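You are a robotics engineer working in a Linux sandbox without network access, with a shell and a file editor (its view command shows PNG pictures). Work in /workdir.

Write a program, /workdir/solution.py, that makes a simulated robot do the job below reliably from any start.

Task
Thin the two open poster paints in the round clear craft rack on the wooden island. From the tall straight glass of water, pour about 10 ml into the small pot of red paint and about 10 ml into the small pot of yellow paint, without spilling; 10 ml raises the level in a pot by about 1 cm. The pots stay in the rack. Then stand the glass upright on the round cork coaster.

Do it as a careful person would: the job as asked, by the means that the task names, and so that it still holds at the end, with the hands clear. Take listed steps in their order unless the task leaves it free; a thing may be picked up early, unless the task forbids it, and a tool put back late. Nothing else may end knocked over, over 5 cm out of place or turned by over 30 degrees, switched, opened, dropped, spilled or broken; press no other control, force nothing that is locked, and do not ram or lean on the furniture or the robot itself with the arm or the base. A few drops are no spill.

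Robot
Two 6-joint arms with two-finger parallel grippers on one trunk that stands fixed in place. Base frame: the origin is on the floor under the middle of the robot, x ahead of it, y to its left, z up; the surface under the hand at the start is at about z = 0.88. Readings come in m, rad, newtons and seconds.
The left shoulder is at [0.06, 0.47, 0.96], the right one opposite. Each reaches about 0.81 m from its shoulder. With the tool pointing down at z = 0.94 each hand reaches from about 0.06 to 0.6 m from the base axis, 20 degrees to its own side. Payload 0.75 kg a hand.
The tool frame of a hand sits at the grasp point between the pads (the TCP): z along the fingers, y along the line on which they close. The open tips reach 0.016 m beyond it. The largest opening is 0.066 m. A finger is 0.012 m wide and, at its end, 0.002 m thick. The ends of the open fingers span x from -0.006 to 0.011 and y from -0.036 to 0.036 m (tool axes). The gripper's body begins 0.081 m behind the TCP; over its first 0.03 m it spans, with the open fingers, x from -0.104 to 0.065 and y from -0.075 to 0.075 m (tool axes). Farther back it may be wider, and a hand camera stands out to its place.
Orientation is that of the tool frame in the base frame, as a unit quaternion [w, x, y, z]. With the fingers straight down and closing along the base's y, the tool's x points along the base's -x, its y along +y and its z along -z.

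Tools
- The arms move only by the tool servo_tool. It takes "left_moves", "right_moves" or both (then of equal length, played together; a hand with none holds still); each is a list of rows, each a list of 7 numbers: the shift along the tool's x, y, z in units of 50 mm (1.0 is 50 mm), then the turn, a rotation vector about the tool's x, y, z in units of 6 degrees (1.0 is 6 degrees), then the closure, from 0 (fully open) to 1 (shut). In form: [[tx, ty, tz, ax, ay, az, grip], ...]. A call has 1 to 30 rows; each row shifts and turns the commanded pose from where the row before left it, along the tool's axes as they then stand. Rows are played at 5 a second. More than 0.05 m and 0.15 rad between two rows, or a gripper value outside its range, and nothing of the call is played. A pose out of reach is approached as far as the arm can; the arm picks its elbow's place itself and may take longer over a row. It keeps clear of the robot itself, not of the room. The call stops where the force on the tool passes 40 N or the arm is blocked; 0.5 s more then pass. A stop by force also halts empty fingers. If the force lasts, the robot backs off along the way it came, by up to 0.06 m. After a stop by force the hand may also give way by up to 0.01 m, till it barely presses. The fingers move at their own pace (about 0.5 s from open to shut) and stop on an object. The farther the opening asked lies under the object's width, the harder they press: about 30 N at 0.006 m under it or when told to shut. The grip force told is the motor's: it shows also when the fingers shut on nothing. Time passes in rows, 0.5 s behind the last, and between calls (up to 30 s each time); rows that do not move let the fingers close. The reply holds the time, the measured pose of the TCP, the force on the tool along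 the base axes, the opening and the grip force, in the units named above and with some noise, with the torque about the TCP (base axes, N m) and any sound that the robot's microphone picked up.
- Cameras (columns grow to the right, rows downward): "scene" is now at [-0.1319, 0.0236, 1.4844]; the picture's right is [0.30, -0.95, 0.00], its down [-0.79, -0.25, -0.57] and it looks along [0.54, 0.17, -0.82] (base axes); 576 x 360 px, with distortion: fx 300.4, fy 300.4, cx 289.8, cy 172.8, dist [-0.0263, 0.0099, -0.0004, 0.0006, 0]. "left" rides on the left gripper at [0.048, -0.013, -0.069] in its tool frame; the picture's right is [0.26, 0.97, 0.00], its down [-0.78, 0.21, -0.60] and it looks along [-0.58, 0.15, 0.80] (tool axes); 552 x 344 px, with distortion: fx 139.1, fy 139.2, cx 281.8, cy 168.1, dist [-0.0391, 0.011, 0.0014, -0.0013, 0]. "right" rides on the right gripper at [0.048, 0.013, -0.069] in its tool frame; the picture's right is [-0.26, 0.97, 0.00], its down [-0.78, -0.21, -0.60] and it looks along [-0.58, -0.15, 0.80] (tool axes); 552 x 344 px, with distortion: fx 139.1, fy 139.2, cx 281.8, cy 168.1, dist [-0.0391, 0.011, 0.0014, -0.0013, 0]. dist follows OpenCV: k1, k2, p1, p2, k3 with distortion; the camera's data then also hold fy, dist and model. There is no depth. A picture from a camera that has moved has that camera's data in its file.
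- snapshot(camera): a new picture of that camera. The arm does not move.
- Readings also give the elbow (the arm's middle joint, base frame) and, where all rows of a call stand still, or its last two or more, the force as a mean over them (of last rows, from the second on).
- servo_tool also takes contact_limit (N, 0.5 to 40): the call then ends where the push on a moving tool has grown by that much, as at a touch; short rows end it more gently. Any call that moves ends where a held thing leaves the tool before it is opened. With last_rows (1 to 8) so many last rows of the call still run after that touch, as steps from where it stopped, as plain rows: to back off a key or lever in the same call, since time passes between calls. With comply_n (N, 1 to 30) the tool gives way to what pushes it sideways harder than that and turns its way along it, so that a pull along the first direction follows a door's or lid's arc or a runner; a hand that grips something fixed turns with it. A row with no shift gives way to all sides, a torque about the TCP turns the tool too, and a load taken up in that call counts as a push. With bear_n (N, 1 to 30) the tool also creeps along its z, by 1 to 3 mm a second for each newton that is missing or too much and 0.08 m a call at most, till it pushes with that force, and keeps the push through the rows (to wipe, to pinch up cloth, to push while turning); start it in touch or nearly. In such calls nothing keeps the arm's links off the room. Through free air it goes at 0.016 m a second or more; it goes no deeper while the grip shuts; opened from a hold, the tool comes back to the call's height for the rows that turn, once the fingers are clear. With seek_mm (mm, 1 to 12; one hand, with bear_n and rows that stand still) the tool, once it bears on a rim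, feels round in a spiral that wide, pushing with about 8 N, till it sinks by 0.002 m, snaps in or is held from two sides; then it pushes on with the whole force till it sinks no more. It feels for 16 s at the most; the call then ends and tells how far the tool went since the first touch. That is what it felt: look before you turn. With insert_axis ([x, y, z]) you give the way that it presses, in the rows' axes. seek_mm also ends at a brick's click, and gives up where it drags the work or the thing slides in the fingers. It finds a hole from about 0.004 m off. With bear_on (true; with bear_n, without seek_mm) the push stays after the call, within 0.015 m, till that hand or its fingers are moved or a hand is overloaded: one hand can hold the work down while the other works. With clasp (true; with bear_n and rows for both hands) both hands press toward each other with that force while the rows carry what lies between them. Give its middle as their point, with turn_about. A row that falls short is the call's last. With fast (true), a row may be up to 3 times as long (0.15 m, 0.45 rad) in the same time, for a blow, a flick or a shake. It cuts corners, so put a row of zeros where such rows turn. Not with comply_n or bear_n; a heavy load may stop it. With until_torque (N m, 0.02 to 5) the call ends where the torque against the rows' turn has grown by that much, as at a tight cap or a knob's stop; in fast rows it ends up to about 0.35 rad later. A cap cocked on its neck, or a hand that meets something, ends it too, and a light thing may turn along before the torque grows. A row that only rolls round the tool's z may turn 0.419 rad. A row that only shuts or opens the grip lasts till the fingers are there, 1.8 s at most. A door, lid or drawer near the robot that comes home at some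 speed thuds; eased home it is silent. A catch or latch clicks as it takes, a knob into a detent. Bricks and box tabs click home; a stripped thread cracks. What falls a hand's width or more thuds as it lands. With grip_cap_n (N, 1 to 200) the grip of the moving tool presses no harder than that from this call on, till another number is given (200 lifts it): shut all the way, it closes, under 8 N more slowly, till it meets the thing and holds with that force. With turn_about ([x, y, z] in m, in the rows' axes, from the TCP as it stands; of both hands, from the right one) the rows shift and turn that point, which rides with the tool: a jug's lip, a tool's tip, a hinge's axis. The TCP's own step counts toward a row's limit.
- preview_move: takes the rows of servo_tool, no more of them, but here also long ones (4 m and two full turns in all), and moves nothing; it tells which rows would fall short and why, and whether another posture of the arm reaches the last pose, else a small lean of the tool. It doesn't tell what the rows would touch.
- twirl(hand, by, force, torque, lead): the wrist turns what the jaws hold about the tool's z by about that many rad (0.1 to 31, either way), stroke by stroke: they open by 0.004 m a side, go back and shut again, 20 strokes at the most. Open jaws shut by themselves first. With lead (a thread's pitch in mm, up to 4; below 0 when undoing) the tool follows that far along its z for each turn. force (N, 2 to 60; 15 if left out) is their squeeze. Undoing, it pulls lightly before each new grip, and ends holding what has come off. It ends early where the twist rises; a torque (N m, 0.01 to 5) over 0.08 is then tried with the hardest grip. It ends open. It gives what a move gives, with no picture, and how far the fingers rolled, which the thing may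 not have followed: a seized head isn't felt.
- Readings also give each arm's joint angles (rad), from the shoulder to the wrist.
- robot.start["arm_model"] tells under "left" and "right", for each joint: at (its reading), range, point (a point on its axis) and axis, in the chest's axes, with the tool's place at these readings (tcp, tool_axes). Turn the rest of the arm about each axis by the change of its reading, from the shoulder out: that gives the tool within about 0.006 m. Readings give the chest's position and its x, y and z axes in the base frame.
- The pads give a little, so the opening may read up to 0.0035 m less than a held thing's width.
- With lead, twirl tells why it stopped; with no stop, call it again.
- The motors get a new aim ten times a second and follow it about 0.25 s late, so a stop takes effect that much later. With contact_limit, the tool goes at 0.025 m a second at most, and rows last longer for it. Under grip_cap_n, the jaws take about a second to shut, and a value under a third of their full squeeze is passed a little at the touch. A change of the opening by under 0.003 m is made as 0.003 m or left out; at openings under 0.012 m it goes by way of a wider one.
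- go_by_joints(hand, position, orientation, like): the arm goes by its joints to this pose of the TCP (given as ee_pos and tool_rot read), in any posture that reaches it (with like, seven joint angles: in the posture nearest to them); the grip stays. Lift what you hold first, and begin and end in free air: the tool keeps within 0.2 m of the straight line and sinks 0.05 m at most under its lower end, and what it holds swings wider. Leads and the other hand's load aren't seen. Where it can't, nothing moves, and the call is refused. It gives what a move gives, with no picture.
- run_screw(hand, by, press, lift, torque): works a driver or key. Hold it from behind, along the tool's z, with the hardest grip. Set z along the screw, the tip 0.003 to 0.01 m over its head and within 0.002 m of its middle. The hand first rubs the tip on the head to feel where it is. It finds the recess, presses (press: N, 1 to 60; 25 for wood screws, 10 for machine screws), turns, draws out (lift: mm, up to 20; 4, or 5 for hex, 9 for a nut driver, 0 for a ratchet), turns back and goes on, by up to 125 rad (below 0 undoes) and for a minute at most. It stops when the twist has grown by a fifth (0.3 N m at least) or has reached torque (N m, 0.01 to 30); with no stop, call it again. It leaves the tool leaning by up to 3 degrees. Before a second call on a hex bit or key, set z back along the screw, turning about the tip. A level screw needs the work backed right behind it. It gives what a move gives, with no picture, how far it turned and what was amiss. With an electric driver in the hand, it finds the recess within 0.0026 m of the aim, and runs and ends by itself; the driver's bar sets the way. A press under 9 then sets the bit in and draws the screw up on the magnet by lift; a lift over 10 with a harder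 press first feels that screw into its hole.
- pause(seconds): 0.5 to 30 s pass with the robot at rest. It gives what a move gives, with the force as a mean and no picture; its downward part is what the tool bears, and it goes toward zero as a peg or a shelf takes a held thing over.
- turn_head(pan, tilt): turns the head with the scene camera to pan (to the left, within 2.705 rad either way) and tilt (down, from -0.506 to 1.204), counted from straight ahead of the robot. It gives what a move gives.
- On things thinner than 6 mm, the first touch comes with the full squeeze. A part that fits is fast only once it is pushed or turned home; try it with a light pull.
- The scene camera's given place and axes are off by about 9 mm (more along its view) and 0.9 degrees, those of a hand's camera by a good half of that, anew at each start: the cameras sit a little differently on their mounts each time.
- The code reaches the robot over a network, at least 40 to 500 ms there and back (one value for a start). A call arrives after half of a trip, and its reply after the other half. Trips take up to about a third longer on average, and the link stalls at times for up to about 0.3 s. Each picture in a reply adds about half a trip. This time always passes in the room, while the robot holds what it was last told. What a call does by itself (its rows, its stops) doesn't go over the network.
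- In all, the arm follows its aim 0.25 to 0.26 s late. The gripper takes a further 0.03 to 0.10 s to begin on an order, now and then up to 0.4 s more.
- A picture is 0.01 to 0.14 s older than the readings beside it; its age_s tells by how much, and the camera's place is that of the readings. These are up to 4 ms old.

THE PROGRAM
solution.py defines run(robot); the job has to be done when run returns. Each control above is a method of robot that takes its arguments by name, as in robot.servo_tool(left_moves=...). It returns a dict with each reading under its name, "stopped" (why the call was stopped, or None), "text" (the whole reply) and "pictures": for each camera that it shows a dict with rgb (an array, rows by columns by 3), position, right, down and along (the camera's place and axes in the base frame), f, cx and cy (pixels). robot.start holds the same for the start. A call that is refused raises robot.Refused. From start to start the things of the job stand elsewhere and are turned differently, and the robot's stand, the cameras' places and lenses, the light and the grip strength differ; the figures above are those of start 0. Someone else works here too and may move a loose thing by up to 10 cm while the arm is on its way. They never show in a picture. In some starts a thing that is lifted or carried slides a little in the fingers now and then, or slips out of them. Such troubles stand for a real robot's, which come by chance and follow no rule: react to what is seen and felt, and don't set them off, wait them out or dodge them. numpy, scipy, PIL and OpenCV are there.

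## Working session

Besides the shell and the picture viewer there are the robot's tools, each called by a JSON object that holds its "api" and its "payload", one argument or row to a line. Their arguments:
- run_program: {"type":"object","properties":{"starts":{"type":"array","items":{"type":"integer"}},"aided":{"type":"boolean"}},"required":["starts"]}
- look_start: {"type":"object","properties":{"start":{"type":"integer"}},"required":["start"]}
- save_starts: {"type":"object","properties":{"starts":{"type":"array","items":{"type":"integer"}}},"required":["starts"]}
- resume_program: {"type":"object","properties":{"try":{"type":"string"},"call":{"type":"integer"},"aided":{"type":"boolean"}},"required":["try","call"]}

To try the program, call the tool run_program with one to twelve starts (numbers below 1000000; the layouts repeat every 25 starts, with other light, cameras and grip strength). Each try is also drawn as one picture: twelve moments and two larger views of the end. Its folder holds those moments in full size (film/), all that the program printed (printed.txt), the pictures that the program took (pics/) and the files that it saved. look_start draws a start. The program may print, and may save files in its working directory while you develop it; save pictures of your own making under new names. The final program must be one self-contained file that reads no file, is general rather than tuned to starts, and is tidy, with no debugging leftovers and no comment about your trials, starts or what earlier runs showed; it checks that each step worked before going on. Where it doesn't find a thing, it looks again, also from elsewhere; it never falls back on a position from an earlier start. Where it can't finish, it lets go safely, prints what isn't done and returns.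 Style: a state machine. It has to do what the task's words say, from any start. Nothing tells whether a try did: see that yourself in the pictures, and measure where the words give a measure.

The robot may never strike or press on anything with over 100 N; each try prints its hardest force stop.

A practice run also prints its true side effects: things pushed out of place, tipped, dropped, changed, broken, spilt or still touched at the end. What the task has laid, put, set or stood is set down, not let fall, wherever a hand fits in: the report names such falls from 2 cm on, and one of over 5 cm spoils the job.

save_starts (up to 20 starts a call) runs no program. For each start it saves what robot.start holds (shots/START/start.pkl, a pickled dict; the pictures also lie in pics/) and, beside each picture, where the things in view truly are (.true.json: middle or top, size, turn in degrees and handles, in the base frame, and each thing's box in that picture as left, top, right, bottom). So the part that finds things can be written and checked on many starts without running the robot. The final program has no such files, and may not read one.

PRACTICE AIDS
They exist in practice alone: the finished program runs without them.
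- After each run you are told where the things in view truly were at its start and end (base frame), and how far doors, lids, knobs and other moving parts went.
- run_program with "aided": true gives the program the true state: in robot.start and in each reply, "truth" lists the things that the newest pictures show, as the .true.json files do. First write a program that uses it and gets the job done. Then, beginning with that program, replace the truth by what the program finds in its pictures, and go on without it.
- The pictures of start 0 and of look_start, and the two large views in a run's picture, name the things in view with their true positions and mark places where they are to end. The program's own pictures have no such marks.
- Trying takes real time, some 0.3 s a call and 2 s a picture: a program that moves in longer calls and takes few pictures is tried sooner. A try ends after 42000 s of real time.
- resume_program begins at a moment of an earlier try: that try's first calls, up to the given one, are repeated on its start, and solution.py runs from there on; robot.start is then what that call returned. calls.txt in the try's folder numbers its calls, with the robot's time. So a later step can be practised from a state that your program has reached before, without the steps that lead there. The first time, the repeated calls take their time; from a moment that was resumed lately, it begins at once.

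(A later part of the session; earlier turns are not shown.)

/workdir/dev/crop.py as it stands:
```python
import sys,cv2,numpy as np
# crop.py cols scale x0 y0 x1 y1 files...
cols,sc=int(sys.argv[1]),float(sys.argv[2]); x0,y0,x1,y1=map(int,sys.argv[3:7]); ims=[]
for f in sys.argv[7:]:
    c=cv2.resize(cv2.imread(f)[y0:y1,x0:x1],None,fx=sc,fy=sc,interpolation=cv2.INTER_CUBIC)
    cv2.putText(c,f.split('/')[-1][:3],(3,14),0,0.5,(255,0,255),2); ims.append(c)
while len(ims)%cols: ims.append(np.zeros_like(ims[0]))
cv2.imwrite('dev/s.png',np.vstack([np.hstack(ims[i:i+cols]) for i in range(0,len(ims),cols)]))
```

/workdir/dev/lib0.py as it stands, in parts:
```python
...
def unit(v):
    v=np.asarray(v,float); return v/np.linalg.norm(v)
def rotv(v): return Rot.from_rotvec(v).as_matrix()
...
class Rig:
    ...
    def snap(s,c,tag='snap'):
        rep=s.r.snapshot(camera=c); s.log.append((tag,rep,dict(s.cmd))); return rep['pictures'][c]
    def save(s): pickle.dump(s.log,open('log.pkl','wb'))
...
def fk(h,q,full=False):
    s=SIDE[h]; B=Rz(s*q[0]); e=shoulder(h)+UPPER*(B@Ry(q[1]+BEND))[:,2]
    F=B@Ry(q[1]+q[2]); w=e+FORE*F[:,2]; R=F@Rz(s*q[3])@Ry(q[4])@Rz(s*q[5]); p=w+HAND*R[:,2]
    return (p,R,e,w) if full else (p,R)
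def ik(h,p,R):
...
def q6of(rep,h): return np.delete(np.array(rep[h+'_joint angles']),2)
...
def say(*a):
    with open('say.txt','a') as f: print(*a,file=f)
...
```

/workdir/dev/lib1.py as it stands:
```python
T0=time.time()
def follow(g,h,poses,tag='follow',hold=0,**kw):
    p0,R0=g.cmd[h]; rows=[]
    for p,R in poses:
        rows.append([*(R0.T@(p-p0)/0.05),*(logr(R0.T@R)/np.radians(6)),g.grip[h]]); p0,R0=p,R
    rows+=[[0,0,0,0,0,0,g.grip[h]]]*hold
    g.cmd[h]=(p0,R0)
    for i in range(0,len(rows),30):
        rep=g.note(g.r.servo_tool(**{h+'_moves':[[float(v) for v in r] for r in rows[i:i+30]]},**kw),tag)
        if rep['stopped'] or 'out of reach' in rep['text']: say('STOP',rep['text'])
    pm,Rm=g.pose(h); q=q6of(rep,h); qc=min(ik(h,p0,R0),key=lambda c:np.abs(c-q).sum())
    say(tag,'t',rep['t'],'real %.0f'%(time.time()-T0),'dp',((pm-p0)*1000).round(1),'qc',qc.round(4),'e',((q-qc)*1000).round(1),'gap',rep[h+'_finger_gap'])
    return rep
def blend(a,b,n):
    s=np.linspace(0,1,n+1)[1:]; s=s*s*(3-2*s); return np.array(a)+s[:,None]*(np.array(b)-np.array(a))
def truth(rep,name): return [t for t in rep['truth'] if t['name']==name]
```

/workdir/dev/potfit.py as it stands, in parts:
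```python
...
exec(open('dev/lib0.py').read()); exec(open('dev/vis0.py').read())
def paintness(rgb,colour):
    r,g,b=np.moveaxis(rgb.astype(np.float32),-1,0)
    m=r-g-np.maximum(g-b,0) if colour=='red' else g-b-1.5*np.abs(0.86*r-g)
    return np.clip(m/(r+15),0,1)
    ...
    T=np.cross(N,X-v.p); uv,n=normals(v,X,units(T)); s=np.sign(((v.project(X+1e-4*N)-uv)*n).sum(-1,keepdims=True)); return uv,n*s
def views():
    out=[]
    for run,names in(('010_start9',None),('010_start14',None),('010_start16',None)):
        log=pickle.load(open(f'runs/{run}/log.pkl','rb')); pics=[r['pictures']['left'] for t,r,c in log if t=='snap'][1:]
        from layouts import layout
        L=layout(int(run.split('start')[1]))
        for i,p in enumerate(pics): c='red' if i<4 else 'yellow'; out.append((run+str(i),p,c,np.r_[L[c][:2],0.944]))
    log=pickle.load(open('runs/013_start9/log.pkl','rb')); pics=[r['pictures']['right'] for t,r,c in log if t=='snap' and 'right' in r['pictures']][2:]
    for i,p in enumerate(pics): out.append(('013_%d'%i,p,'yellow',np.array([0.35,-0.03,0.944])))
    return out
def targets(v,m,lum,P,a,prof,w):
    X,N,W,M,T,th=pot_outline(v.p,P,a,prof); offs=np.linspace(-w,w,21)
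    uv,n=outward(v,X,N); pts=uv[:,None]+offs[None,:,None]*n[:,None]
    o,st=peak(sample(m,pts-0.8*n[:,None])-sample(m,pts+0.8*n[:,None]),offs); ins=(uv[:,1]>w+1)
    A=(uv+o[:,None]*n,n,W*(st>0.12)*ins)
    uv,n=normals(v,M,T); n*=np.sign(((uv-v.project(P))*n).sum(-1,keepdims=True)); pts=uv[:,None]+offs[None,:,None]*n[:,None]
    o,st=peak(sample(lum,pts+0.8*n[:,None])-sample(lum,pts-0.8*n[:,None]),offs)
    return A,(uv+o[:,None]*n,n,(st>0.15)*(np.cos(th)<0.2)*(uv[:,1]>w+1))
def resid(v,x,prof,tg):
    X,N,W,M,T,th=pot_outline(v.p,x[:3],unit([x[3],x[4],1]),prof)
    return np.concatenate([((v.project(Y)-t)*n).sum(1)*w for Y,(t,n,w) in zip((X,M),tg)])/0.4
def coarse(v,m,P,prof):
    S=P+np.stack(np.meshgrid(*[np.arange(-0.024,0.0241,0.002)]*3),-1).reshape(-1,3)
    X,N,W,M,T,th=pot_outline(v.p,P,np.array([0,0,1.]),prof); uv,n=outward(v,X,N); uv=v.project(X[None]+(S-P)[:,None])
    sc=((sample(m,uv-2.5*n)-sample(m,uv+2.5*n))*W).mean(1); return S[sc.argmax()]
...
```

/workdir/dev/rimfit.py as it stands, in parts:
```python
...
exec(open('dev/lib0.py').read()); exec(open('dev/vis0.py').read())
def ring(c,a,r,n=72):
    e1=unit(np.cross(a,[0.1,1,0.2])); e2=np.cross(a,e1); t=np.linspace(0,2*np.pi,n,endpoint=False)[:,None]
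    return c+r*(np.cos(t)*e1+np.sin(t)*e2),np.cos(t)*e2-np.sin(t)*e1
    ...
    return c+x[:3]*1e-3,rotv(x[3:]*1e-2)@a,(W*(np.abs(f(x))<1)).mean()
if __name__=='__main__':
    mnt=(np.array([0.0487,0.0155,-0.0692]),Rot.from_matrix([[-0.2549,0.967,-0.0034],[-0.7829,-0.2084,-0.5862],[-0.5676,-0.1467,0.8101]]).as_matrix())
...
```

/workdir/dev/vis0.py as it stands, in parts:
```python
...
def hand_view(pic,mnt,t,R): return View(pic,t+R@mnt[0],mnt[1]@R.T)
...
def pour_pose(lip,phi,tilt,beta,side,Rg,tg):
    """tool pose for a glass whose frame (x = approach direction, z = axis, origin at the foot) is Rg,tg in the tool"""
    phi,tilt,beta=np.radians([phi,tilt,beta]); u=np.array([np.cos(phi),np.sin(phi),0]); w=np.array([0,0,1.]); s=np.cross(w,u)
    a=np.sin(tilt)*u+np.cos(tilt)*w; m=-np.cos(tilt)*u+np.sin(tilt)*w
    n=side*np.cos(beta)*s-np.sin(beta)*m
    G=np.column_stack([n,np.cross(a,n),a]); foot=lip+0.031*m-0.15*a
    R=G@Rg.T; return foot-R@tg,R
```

View /workdir/dev/s.png

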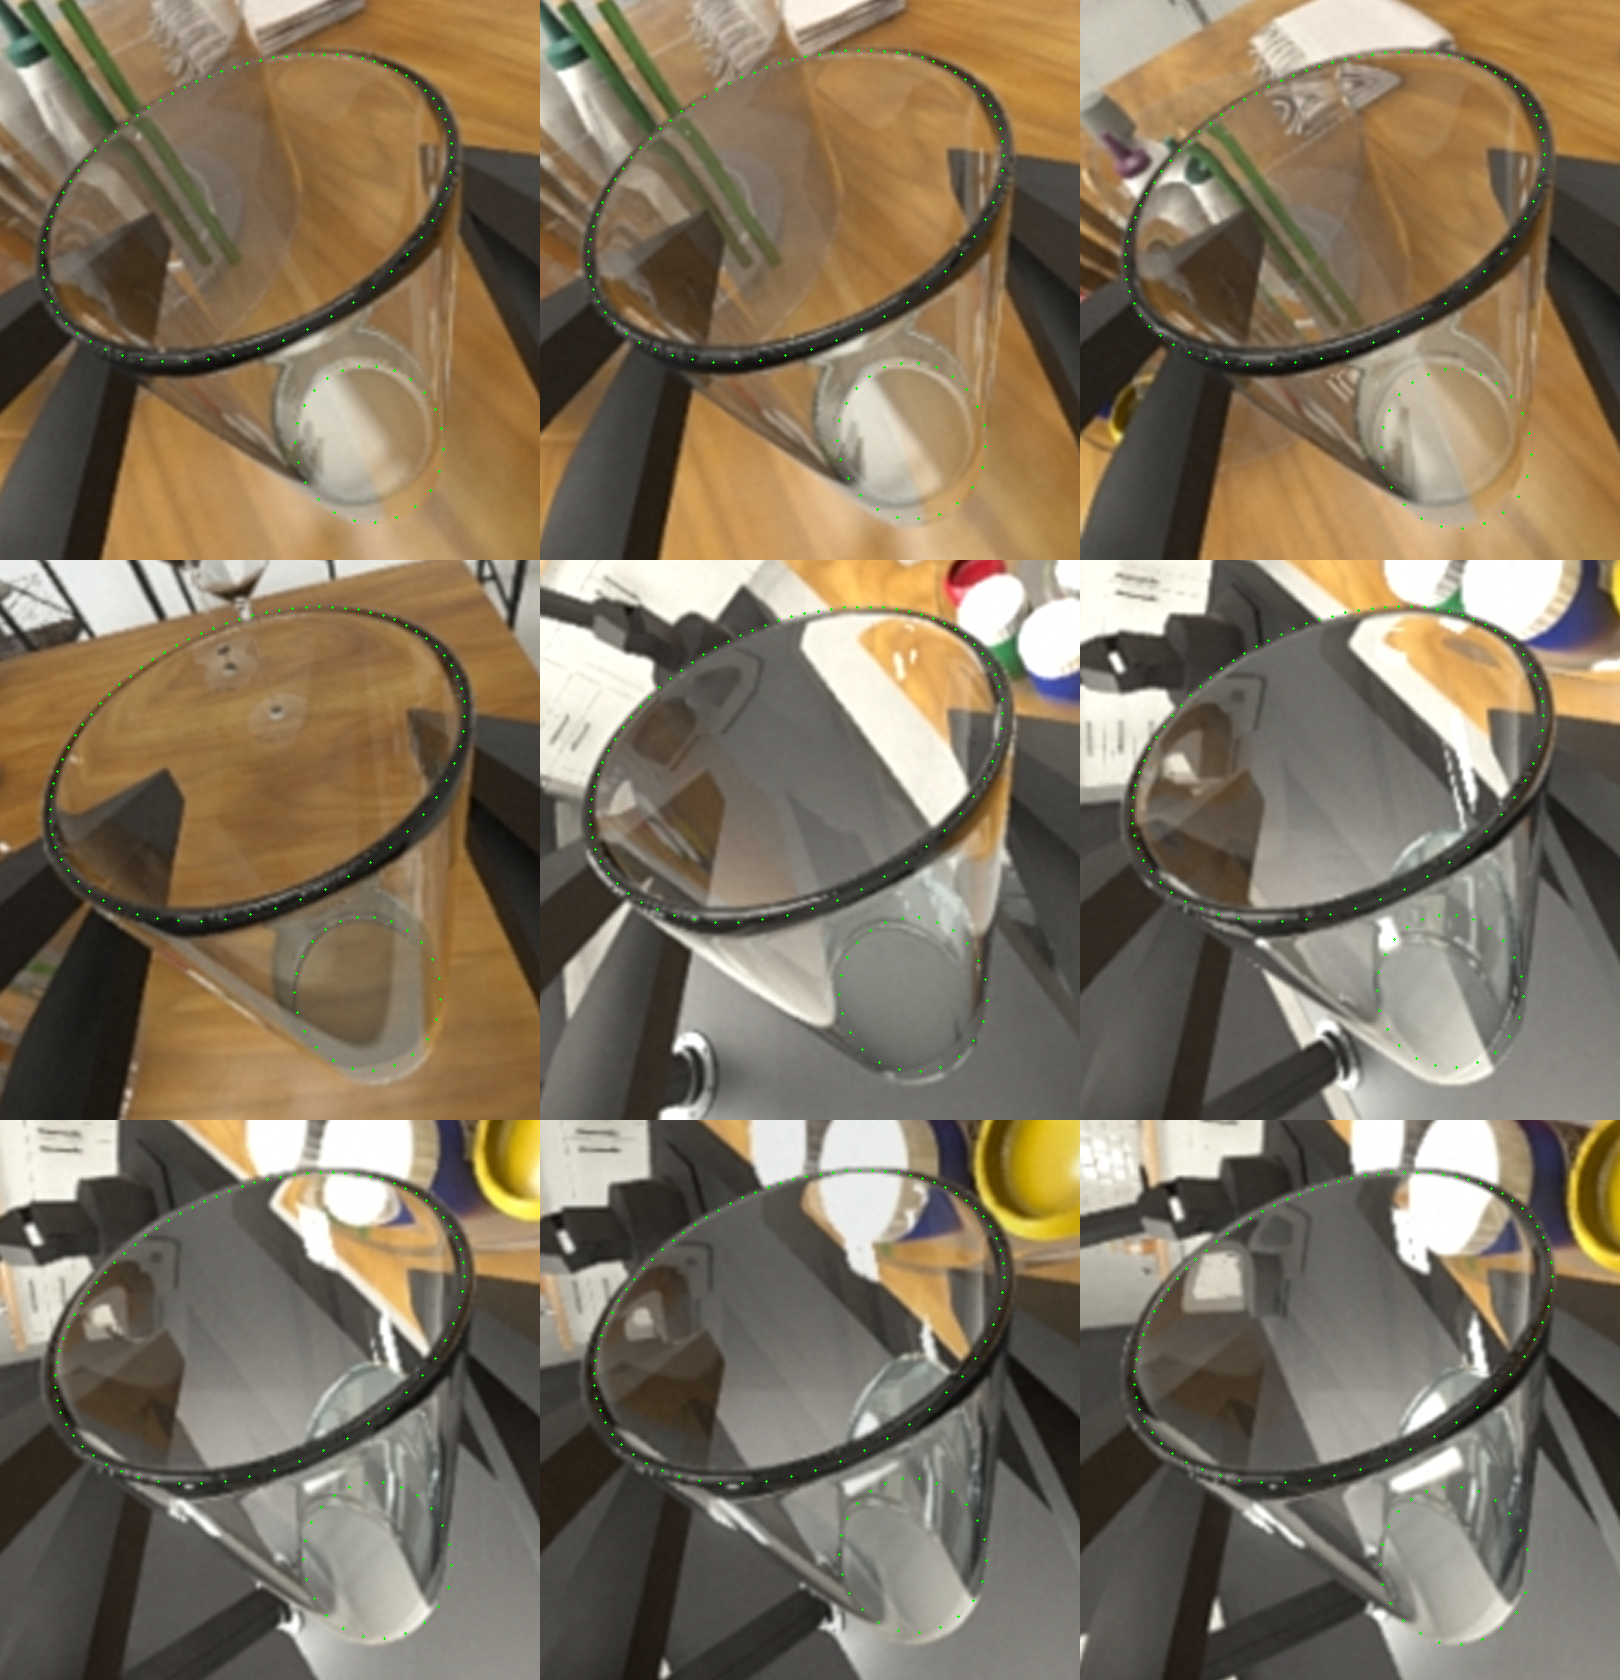

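```bash
cd /workdir && tail -8 runs/013_start9/calls.txt; python3 - <<'EOF'
a=open('dev/potfit.py').read(); b=open('dev/rimfit.py').read()
s=a[a.index('def paintness'):a.index('def views')]+a[a.index('def targets'):a.index("if __name__")]+b[b.index('def ring'):b.index("if __name__")]
s+='''
PROF=np.array([0.0205,0.0043,0.0138,0.0153])
def fit_pot(v,P,colour,wide=True):
    m=cv2.GaussianBlur(paintness(v.rgb,colour),(0,0),0.6); lum=np.log(cv2.GaussianBlur(v.rgb[...,0].astype(np.float32),(0,0),0.6)+15)
    x=np.r_[coarse(v,m,P,PROF) if wide else P,0,0]
    for w in(4,2.5,2):
        tg=targets(v,m,lum,x[:3],unit([x[3],x[4],1]),PROF,w)
        x=least_squares(lambda x:np.r_[resid(v,x,PROF,tg),x[3:]/0.03],x,loss='soft_l1',x_scale=[1e-3]*3+[0.02]*2).x
    return x
class Servo:
    W=0.7*np.array([9,36,14,10,10,10])*1e-3
    def __init__(s,g,h):
        s.g,s.h=g,h; q=q6of(g.last,h); s.qc=min(ik(h,*g.cmd[h]),key=lambda c:np.abs(c-q).sum()); s.lo=q-s.qc; s.hi=q-s.qc
    def move(s,qc,n,tag='move'):
        g,h=s.g,s.h; q0=q6of(g.last,h); follow(g,h,[fk(h,q) for q in blend(s.qc,qc,n)],tag); s.qc=qc; q=q6of(g.last,h); e=q-qc
        up,dn=q-q0>0.0025,q-q0<-0.0025
        s.lo=np.where(up,e,np.where(dn,e-s.W,np.minimum(s.lo,e))); s.hi=np.where(dn,e,np.where(up,e+s.W,np.maximum(s.hi,e)))
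    def reach(s,p,R,tries=3,tol=0.0015):
        g,h=s.g,s.h
        for i in range(tries):
            q=q6of(g.last,h); qt=min(ik(h,p,R),key=lambda c:np.abs(c-q).sum()); d=qt-q
            err=np.linalg.norm(fk(h,q)[0]-p); say('reach',((fk(h,q)[0]-p)*1e3).round(1),(d*1e3).round(1))
            if err<tol and np.abs(d).max()<0.012: break
            s.move(np.where(d>0.002,qt-s.lo,np.where(d<-0.002,qt-s.hi,s.qc)),int(max(2,err/0.005,np.abs(d).max()/0.03)))
'''
open('dev/vis1.py','w').write(s)
EOF
cat > dev/e12.py <<'EOF'
Rg0=Rot.from_matrix(np.array([[0.2555,0.0292,0.9664],[0.0075,-0.9996,0.0283],[0.9668,0.,-0.2556]])).as_matrix(); tg0=np.array([-0.1192,-0.0062,0.0265])
mnt=(np.array([0.0487,0.0155,-0.0692]),Rot.from_matrix([[-0.2549,0.967,-0.0034],[-0.7829,-0.2084,-0.5862],[-0.5676,-0.1467,0.8101]]).as_matrix())
a=unit([0.963,0.003,-0.27]); n=unit(np.array([0,0,1.])-a[2]*a); Rg=np.column_stack([n,np.cross(a,n),a]); tg=np.array([0.0278,0.0005,-0.0133])-0.15*a
def state(g,h,P):
    t,R=fk(h,q6of(g.last,h)); ax=R@a; c=t+R@(tg+0.15*a); m=unit(np.array([0,0,1.])-ax[2]*ax)
    return ((c-0.031*m-P)*1e3).round(1),round(np.degrees(np.arccos(ax[2])),2)
def run(robot):
    g=Rig(robot); h='right'; g.grip[h]=1.0
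    g.cmd[h]=pour_pose(np.array([0.341,-0.032,0.995]),10,64,25,1,Rg0,tg0)
    S=Servo(g,h); S.lo=np.array([-4,5,7,-14,0,-23])*1e-3; S.hi=np.array([5,40,20,-2,15,-10])*1e-3
    P=np.array([0.342,-0.029,0.944]); phi=10; u=np.array([np.cos(np.radians(phi)),np.sin(np.radians(phi)),0])
    for k,extra in enumerate((0.015,0.005,0,0,0)):
        v=hand_view(g.snap(h),mnt,*fk(h,q6of(g.last,h))); x=fit_pot(v,P,'yellow'); P=x[:3]; say('pot',x,state(g,h,P),truth(g.log[-1][1],'tall glass'))
        p,R=pour_pose(P-0.008*u+[0,0,0.013+extra],phi,77,28,1,Rg,tg)
        if k<4: S.reach(p,R@rotv([0,0,np.radians(-11)]))
    for i in range(45):
        tilt=state(g,h,P)[1]
        if tilt>80.3: break
        S.move(S.qc+[0,0,0,0,0,np.radians(1.0 if tilt<73 else 0.45)],1); g.snap(h); say(i,state(g,h,P),truth(g.log[-1][1],'tall glass'))
    S.move(S.qc+[0,0,0,0,0,np.radians(-12)],3); g.snap(h)
    robot.pause(seconds=2); g.snap(h); g.snap('scene')
    g.save()
EOF
cat dev/lib0.py dev/vis0.py dev/lib1.py dev/vis1.py dev/e12.py > solution.py
python3 - <<'EOF'
exec(open('solution.py').read())
P=np.array([0.342,-0.029,0.944]); p,R=pour_pose(P+[-0.008,0,0.013],10,77,28,1,Rg,tg)
for r in(0,-11):
    R2=R@rotv([0,0,np.radians(r)]); ax=R2@a; c=p+R2@(tg+0.15*a); m=unit(np.array([0,0,1.])-ax[2]*ax); print(ik('right',p,R2)[-1],np.degrees(np.arccos(ax[2])),c-0.031*m-P,c-0.031*m-0.15*ax)
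EOF
```

```text
45 55.4 s servo_tool
46 55.4 s snapshot
47 57.6 s servo_tool
48 57.7 s snapshot
49 60.0 s go_by_joints
50 60.0 s snapshot
51 61.1 s go_by_joints
52 61.2 s snapshot
[ 0.7492  0.3089  1.7826 -1.8983 -1.009  -0.4312] 77.0 [-0.008 -0.     0.013] [ 0.1901 -0.0544  0.9233]
[ 0.7492  0.3089  1.7826 -1.8983 -1.009  -0.6232] 67.58172228960849 [-0.0053  0.004   0.0191] [ 0.2028 -0.0611  0.9059]
```

{"api": "resume_program", "payload": {
  "try": "runs/013_start9",
  "call": 48,
  "aided": true
}}

```text
start 9: the program ran to its end; ended at 89 s after 65 calls; force stops 0; side effects: highball tipped; spilled 10 ml or g; highball is still touched; something was spilt; picture: runs/014_start9/film.png
truly, at the start (base frame, m): tall glass middle [0.483, -0.159, 0.955], turned -110.0 degrees; poster paint pot middle [0.335, 0.108, 0.92], turned -90.0 degrees; poster paint pot middle [0.35, -0.03, 0.92], turned -90.0 degrees; coaster middle [0.599, -0.369, 0.883], turned 61.0 degrees; art brush middle [0.422, -0.067, 0.967], turned -90.0 degrees; wooden craft stick middle [0.4, -0.023, 0.983], turned -90.0 degrees; wooden craft stick middle [0.411, -0.024, 0.983], turned -90.0 degrees; wooden craft stick middle [0.422, -0.025, 0.984], turned -90.0 degrees; wooden craft stick middle [0.433, -0.025, 0.984], turned -90.0 degrees; paint pot lid middle [0.35, 0.31, 0.886], turned -90.0 degrees; paint pot lid middle [0.326, 0.013, 0.951], turned -90.0 degrees; paint pot lid middle [0.367, 0.03, 0.951], turned -90.0 degrees; poster paint pot middle [0.326, 0.013, 0.92], turned -90.0 degrees; glue cap middle [0.457, 0.031, 1.023], turned -90.0 degrees; green pencil middle [0.467, -0.007, 0.971], turned -90.0 degrees; paint pot lid middle [0.35, 0.25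, 0.886], turned -90.0 degrees
truly, at the end (base frame, m): tall glass middle [0.262, -0.047, 0.96], turned -82.0 degrees; poster paint pot middle [0.335, 0.108, 0.92], turned -90.0 degrees; poster paint pot middle [0.35, -0.029, 0.92], turned -90.0 degrees; paint pot lid middle [0.326, 0.013, 0.951], turned -90.0 degrees; poster paint pot middle [0.326, 0.013, 0.92], turned -90.0 degrees; paint pot lid middle [0.367, 0.03, 0.951], turned -90.0 degrees; paint pot lid middle [0.319, 0.061, 0.951], turned -90.0 degrees; wooden craft stick middle [0.4, -0.023, 0.982], turned -90.0 degrees; poster paint pot middle [0.367, 0.03, 0.92], turned -90.0 degrees; wooden craft stick middle [0.411, -0.024, 0.983], turned -90.0 degrees; poster paint pot middle [0.319, 0.061, 0.92], turned -90.0 degrees; wooden craft stick middle [0.422, -0.025, 0.984], turned -90.0 degrees; art brush middle [0.422, -0.067, 0.967], turned -90.0 degrees; wooden craft stick middle [0.433, -0.025, 0.984], turned -90.0 degrees; tacky glue bottle middle [0.427, 0.07, 0.956], turned -90.0 degrees; craft turntable middle [0.441, 0.044, 0.928], turned to -0.0 degrees (shut 0.0, open 360.0)
truly, parts that move: craft turntable turns from 0 (shut) to 360 (open) degrees: -0 at the start, -0 to -0 on the way, -0 at the end
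```

```bash
cd /workdir; sed -e "s/'name': 'tall glass', //; s/'size': \[0.064, 0.062, 0.15\], //; s/qc \[[^]]*\]//" runs/014_start9/say.txt | cut -c1-200; ls runs/014_start9/pics/*right.png | wc -l; python3 dev/crop.py 6 2.0 290 10 440 160 $(ls runs/014_start9/pics/*right.png | tail -n 30)
```

```text
pot [ 0.3451 -0.0301  0.9408  0.0316 -0.0529] (array([-0.9, -2.7, 45.9]), np.float64(61.69)) [{'centre': [0.268, -0.049, 0.981], 'yaw': -86.0, 'tilt': 62, 'foot_top_z': [0.912, 1.051]}]
reach [ 2.6 -2.5  7.7] [ -14.7   69.5  -77.5  -48.9 -123.    80.9]
move t 59.3 real 54 dp [ -2.8  -2.6 -11.9]  e [  3.7   3.5  22.5  -7.1  16.  -21.9] gap 0.0589
reach [ 0.2 -1.2 -0.9] [ 1.3  1.5 -2.5  5.1 -1.  -1.1]
pot [ 0.3449 -0.0294  0.9411  0.0175 -0.016 ] (array([-4.7,  0.8, 32.9]), np.float64(67.54)) [{'centre': [0.265, -0.051, 0.976], 'yaw': -81.0, 'tilt': 68, 'foot_top_z': [0.912, 1.041]}]
reach [ 0.5 -1.8  8.8] [  3.   17.2   9.7  21.6   9.8 -31.4]
move t 60.5 real 61 dp [-0.3 -1.3 -8.2]  e [  1.5   9.3   3.  -17.6   4.3  -8.5] gap 0.0589
reach [-0.9  2.1  0.2] [-4.  -5.8  9.7  3.6  4.8 -6.4]
move t 61.4 real 82 dp [ -1.5   0.  -23.2]  e [  3.8  42.3   4.4 -11.2   3.5 -14.1] gap 0.0589
reach [ 1.6 -0.5 -3.2] [ 4.  -7.8 -1.3 -6.4  0.8  5.6]
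move t 62.4 real 104 dp [  1.9  -0.8 -25.9]  e [ -3.4  50.    7.4   2.2   3.5 -26.7] gap 0.0589
pot [ 0.3448 -0.029   0.9398  0.0159 -0.0373] (array([-5.6,  1.8, 20.9]), np.float64(68.09)) [{'centre': [0.264, -0.049, 0.964], 'yaw': -81.0, 'tilt': 69, 'foot_top_z': [0.9, 1.028]}]
reach [-0.3 -0.7  2.1] [  1.7   3.2   2.6   4.3   7.1 -14.1]
move t 63.5 real 130 dp [-1.1 -2.6 -8.8]  e [  0.6   9.1   6.8 -13.6   3.4 -18. ] gap 0.0589
reach [-1.   0.4 -0. ] [-2.3  0.2  0.6  2.3  0.1  3.9]
pot [ 0.3445 -0.0285  0.9399  0.0075 -0.0393] (array([-5.9,  2.7, 19.2]), np.float64(67.3)) [{'centre': [0.264, -0.049, 0.962], 'yaw': -81.0, 'tilt': 68, 'foot_top_z': [0.897, 1.026]}]
reach [-0.7 -0.1 -0.1] [-0.9  0.5 -0.1  2.6  1.2  4.9]
pot [ 0.3446 -0.0286  0.94    0.0081 -0.0327] (array([-5.9,  2.8, 19.1]), np.float64(67.3)) [{'centre': [0.264, -0.049, 0.962], 'yaw': -81.0, 'tilt': 68, 'foot_top_z': [0.897, 1.026]}]
move t 64.7 real 156 dp [ -1.   -2.3 -10.1]  e [  0.6  11.1   8.8 -13.6   3.4 -24.5] gap 0.0589
0 (array([-6.4,  2.2, 17. ]), np.float64(68.04)) [{'centre': [0.264, -0.048, 0.961], 'yaw': -81.0, 'tilt': 69, 'foot_top_z': [0.897, 1.025]}]
move t 65.5 real 174 dp [ -0.7  -2.1 -10.1]  e [  0.6  13.1   8.8 -11.6   4.4 -24.9] gap 0.0589
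1 (array([-6.4,  2. , 15.6]), np.float64(69.0)) [{'centre': [0.264, -0.048, 0.961], 'yaw': -81.0, 'tilt': 70, 'foot_top_z': [0.899, 1.024]}]
move t 66.4 real 194 dp [ -0.8  -2.1 -10.3]  e [  0.6  13.1   8.8 -10.6   4.4 -28.4] gap 0.0589
2 (array([-6.5,  1.8, 15.3]), np.float64(69.71)) [{'centre': [0.264, -0.047, 0.962], 'yaw': -81.0, 'tilt': 70, 'foot_top_z': [0.9, 1.024]}]
move t 67.2 real 212 dp [ -0.9  -2.1 -10.6]  e [  0.6  13.1   8.8 -10.6   4.4 -24.8] gap 0.0589
3 (array([-6.8,  1.4, 14.6]), np.float64(70.74)) [{'centre': [0.263, -0.047, 0.962], 'yaw': -82.0, 'tilt': 71, 'foot_top_z': [0.901, 1.024]}]
move t 68.1 real 231 dp [ -1.   -2.1 -10.9]  e [  0.6  13.1   8.8 -10.6   4.4 -23.3] gap 0.0589
4 (array([-7.,  1., 14.]), np.float64(71.68)) [{'centre': [0.263, -0.047, 0.963], 'yaw': -82.0, 'tilt': 72, 'foot_top_z': [0.903, 1.023]}]
move t 68.9 real 250 dp [ -1.1  -2.1 -11. ]  e [  0.6  13.1   8.8 -10.6   4.4 -24.8] gap 0.0589
5 (array([-7.2,  0.6, 13.5]), np.float64(72.46)) [{'centre': [0.262, -0.047, 0.964], 'yaw': -82.0, 'tilt': 73, 'foot_top_z': [0.904, 1.023]}]
move t 69.8 real 269 dp [ -1.1  -2.2 -11.1]  e [  0.6  13.1   9.8 -10.6   4.4 -23.2] gap 0.0589
6 (array([-7.7,  0.1, 12.5]), np.float64(73.44)) [{'centre': [0.262, -0.046, 0.964], 'yaw': -82.0, 'tilt': 74, 'foot_top_z': [0.906, 1.023]}]
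move t 70.6 real 291 dp [ -1.   -2.  -10.9]  e [  0.6  13.1   9.8  -8.6   4.4 -24.1] gap 0.0589
7 (array([-7.8,  0. , 12.5]), np.float64(73.83)) [{'centre': [0.262, -0.046, 0.965], 'yaw': -82.0, 'tilt': 74, 'foot_top_z': [0.907, 1.023]}]
move t 71.4 real 314 dp [ -1.  -2. -11.]  e [  0.6  13.1   9.8  -6.6   4.4 -20.9] gap 0.0589
8 (array([-7.9, -0. , 12.4]), np.float64(74.42)) [{'centre': [0.262, -0.046, 0.965], 'yaw': -83.0, 'tilt': 75, 'foot_top_z': [0.908, 1.023]}]
move t 72.3 real 337 dp [ -1.1  -1.9 -11.1]  e [  0.6  13.1   9.8  -6.6   4.4 -18.8] gap 0.0589
9 (array([-8.1, -0.2, 12.1]), np.float64(74.91)) [{'centre': [0.262, -0.045, 0.965], 'yaw': -83.0, 'tilt': 76, 'foot_top_z': [0.909, 1.022]}]
move t 73.1 real 359 dp [ -1.1  -1.9 -11.2]  e [  0.6  15.1   9.8  -6.6   4.4 -24.6] gap 0.0589
10 (array([-8.1, -0.3, 11.1]), np.float64(75.11)) [{'centre': [0.261, -0.045, 0.965], 'yaw': -83.0, 'tilt': 76, 'foot_top_z': [0.909, 1.022]}]
move t 74.0 real 383 dp [ -1.2  -1.9 -11.4]  e [  0.6  15.1   9.8  -6.6   4.4 -23.5] gap 0.0589
11 (array([-8.3, -0.4, 10.8]), np.float64(75.55)) [{'centre': [0.261, -0.045, 0.966], 'yaw': -83.0, 'tilt': 76, 'foot_top_z': [0.909, 1.022]}]
move t 74.8 real 406 dp [ -1.   -2.1 -11.4]  e [  0.6  15.1   9.8  -6.6   4.4 -21.3] gap 0.0589
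12 (array([-8.4, -0.6, 10.5]), np.float64(76.04)) [{'centre': [0.261, -0.045, 0.966], 'yaw': -83.0, 'tilt': 77, 'foot_top_z': [0.91, 1.022]}]
move t 75.6 real 429 dp [ -1.1  -2.2 -11.6]  e [  0.6  15.1   9.8  -6.6   4.4 -29.2] gap 0.0589
13 (array([-8.4, -0.6, 10.5]), np.float64(76.04)) [{'centre': [0.261, -0.045, 0.966], 'yaw': -83.0, 'tilt': 77, 'foot_top_z': [0.91, 1.021]}]
move t 76.5 real 453 dp [ -1.1  -2.2 -11.7]  e [  0.6  15.1   9.8  -6.6   4.4 -26. ] gap 0.0589
14 (array([-8.6, -0.9, 10.2]), np.float64(76.57)) [{'centre': [0.261, -0.045, 0.966], 'yaw': -83.0, 'tilt': 77, 'foot_top_z': [0.911, 1.021]}]
move t 77.3 real 477 dp [ -1.   -2.2 -11.8]  e [  0.6  15.1   9.8  -6.6   4.4 -21.9] gap 0.0589
15 (array([-8.8, -1.1,  9.8]), np.float64(77.16)) [{'centre': [0.261, -0.045, 0.966], 'yaw': -83.0, 'tilt': 78, 'foot_top_z': [0.912, 1.021]}]
move t 78.2 real 518 dp [ -1.   -2.2 -11.9]  e [  0.6  15.1   9.8  -6.6   4.4 -17.7] gap 0.0589
16 (array([-9. , -1.3,  9.4]), np.float64(77.74)) [{'centre': [0.261, -0.044, 0.967], 'yaw': -84.0, 'tilt': 78, 'foot_top_z': [0.913, 1.021]}]
move t 79.0 real 561 dp [ -1.2  -2.  -12. ]  e [  0.6  15.1   9.8  -6.6   4.4 -25.6] gap 0.0589
17 (array([-9. , -1.3,  9.4]), np.float64(77.74)) [{'centre': [0.261, -0.044, 0.967], 'yaw': -84.0, 'tilt': 78, 'foot_top_z': [0.913, 1.021]}]
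move t 79.8 real 609 dp [ -1.3  -2.2 -12.4]  e [  0.6  15.1   9.8 -10.6   4.4 -15.5] gap 0.0589
18 (array([-9.4, -2. ,  8.4]), np.float64(78.51)) [{'centre': [0.26, -0.044, 0.967], 'yaw': -84.0, 'tilt': 79, 'foot_top_z': [0.914, 1.02]}]
move t 80.7 real 658 dp [ -2.   -2.  -13.1]  e [  1.6  15.1  11.8 -10.6   6.4 -23.3] gap 0.0589
19 (array([-9.9, -2. ,  7.7]), np.float64(78.54)) [{'centre': [0.26, -0.044, 0.966], 'yaw': -84.0, 'tilt': 79, 'foot_top_z': [0.913, 1.019]}]
move t 81.5 real 707 dp [ -2.   -1.9 -13.1]  e [  1.6  15.1  13.8  -6.6   6.4 -28.2] gap 0.0589
20 (array([-10.3,  -2.1,   7.4]), np.float64(78.89)) [{'centre': [0.26, -0.044, 0.967], 'yaw': -84.0, 'tilt': 79, 'foot_top_z': [0.914, 1.019]}]
move t 82.4 real 756 dp [ -2.1  -2.  -13.4]  e [  1.6  16.1  13.8  -8.6   6.4 -18. ] gap 0.0589
21 (array([-10.7,  -2.6,   6.1]), np.float64(79.76)) [{'centre': [0.259, -0.044, 0.967], 'yaw': -84.0, 'tilt': 80, 'foot_top_z': [0.915, 1.019]}]
move t 83.2 real 806 dp [ -1.7  -1.8 -13.6]  e [  1.6  16.1  11.8  -8.6  10.4 -24.9] gap 0.0589
22 (array([-9.5, -2.2,  6.6]), np.float64(79.59)) [{'centre': [0.26, -0.043, 0.967], 'yaw': -84.0, 'tilt': 80, 'foot_top_z': [0.915, 1.019]}]
move t 84.1 real 858 dp [ -1.6  -1.6 -13.4]  e [  1.6  16.1  13.8  -6.6  10.4 -28.7] gap 0.0589
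23 (array([-9.9, -2.5,  6. ]), np.float64(79.93)) [{'centre': [0.26, -0.043, 0.967], 'yaw': -84.0, 'tilt': 80, 'foot_top_z': [0.916, 1.019]}]
move t 84.9 real 914 dp [ -1.6  -1.6 -13.5]  e [  1.6  16.1  13.8  -6.6  10.4 -19.6] gap 0.0589
24 (array([-10.3,  -2.9,   5.6]), np.float64(80.75)) [{'centre': [0.26, -0.043, 0.968], 'yaw': -84.0, 'tilt': 81, 'foot_top_z': [0.917, 1.019]}]
move t 86.2 real 1007 dp [ -2.   -1.8 -13.6]  e [  3.6  16.1  11.8  -8.6   8.4 -10.1] gap 0.0589
33
```

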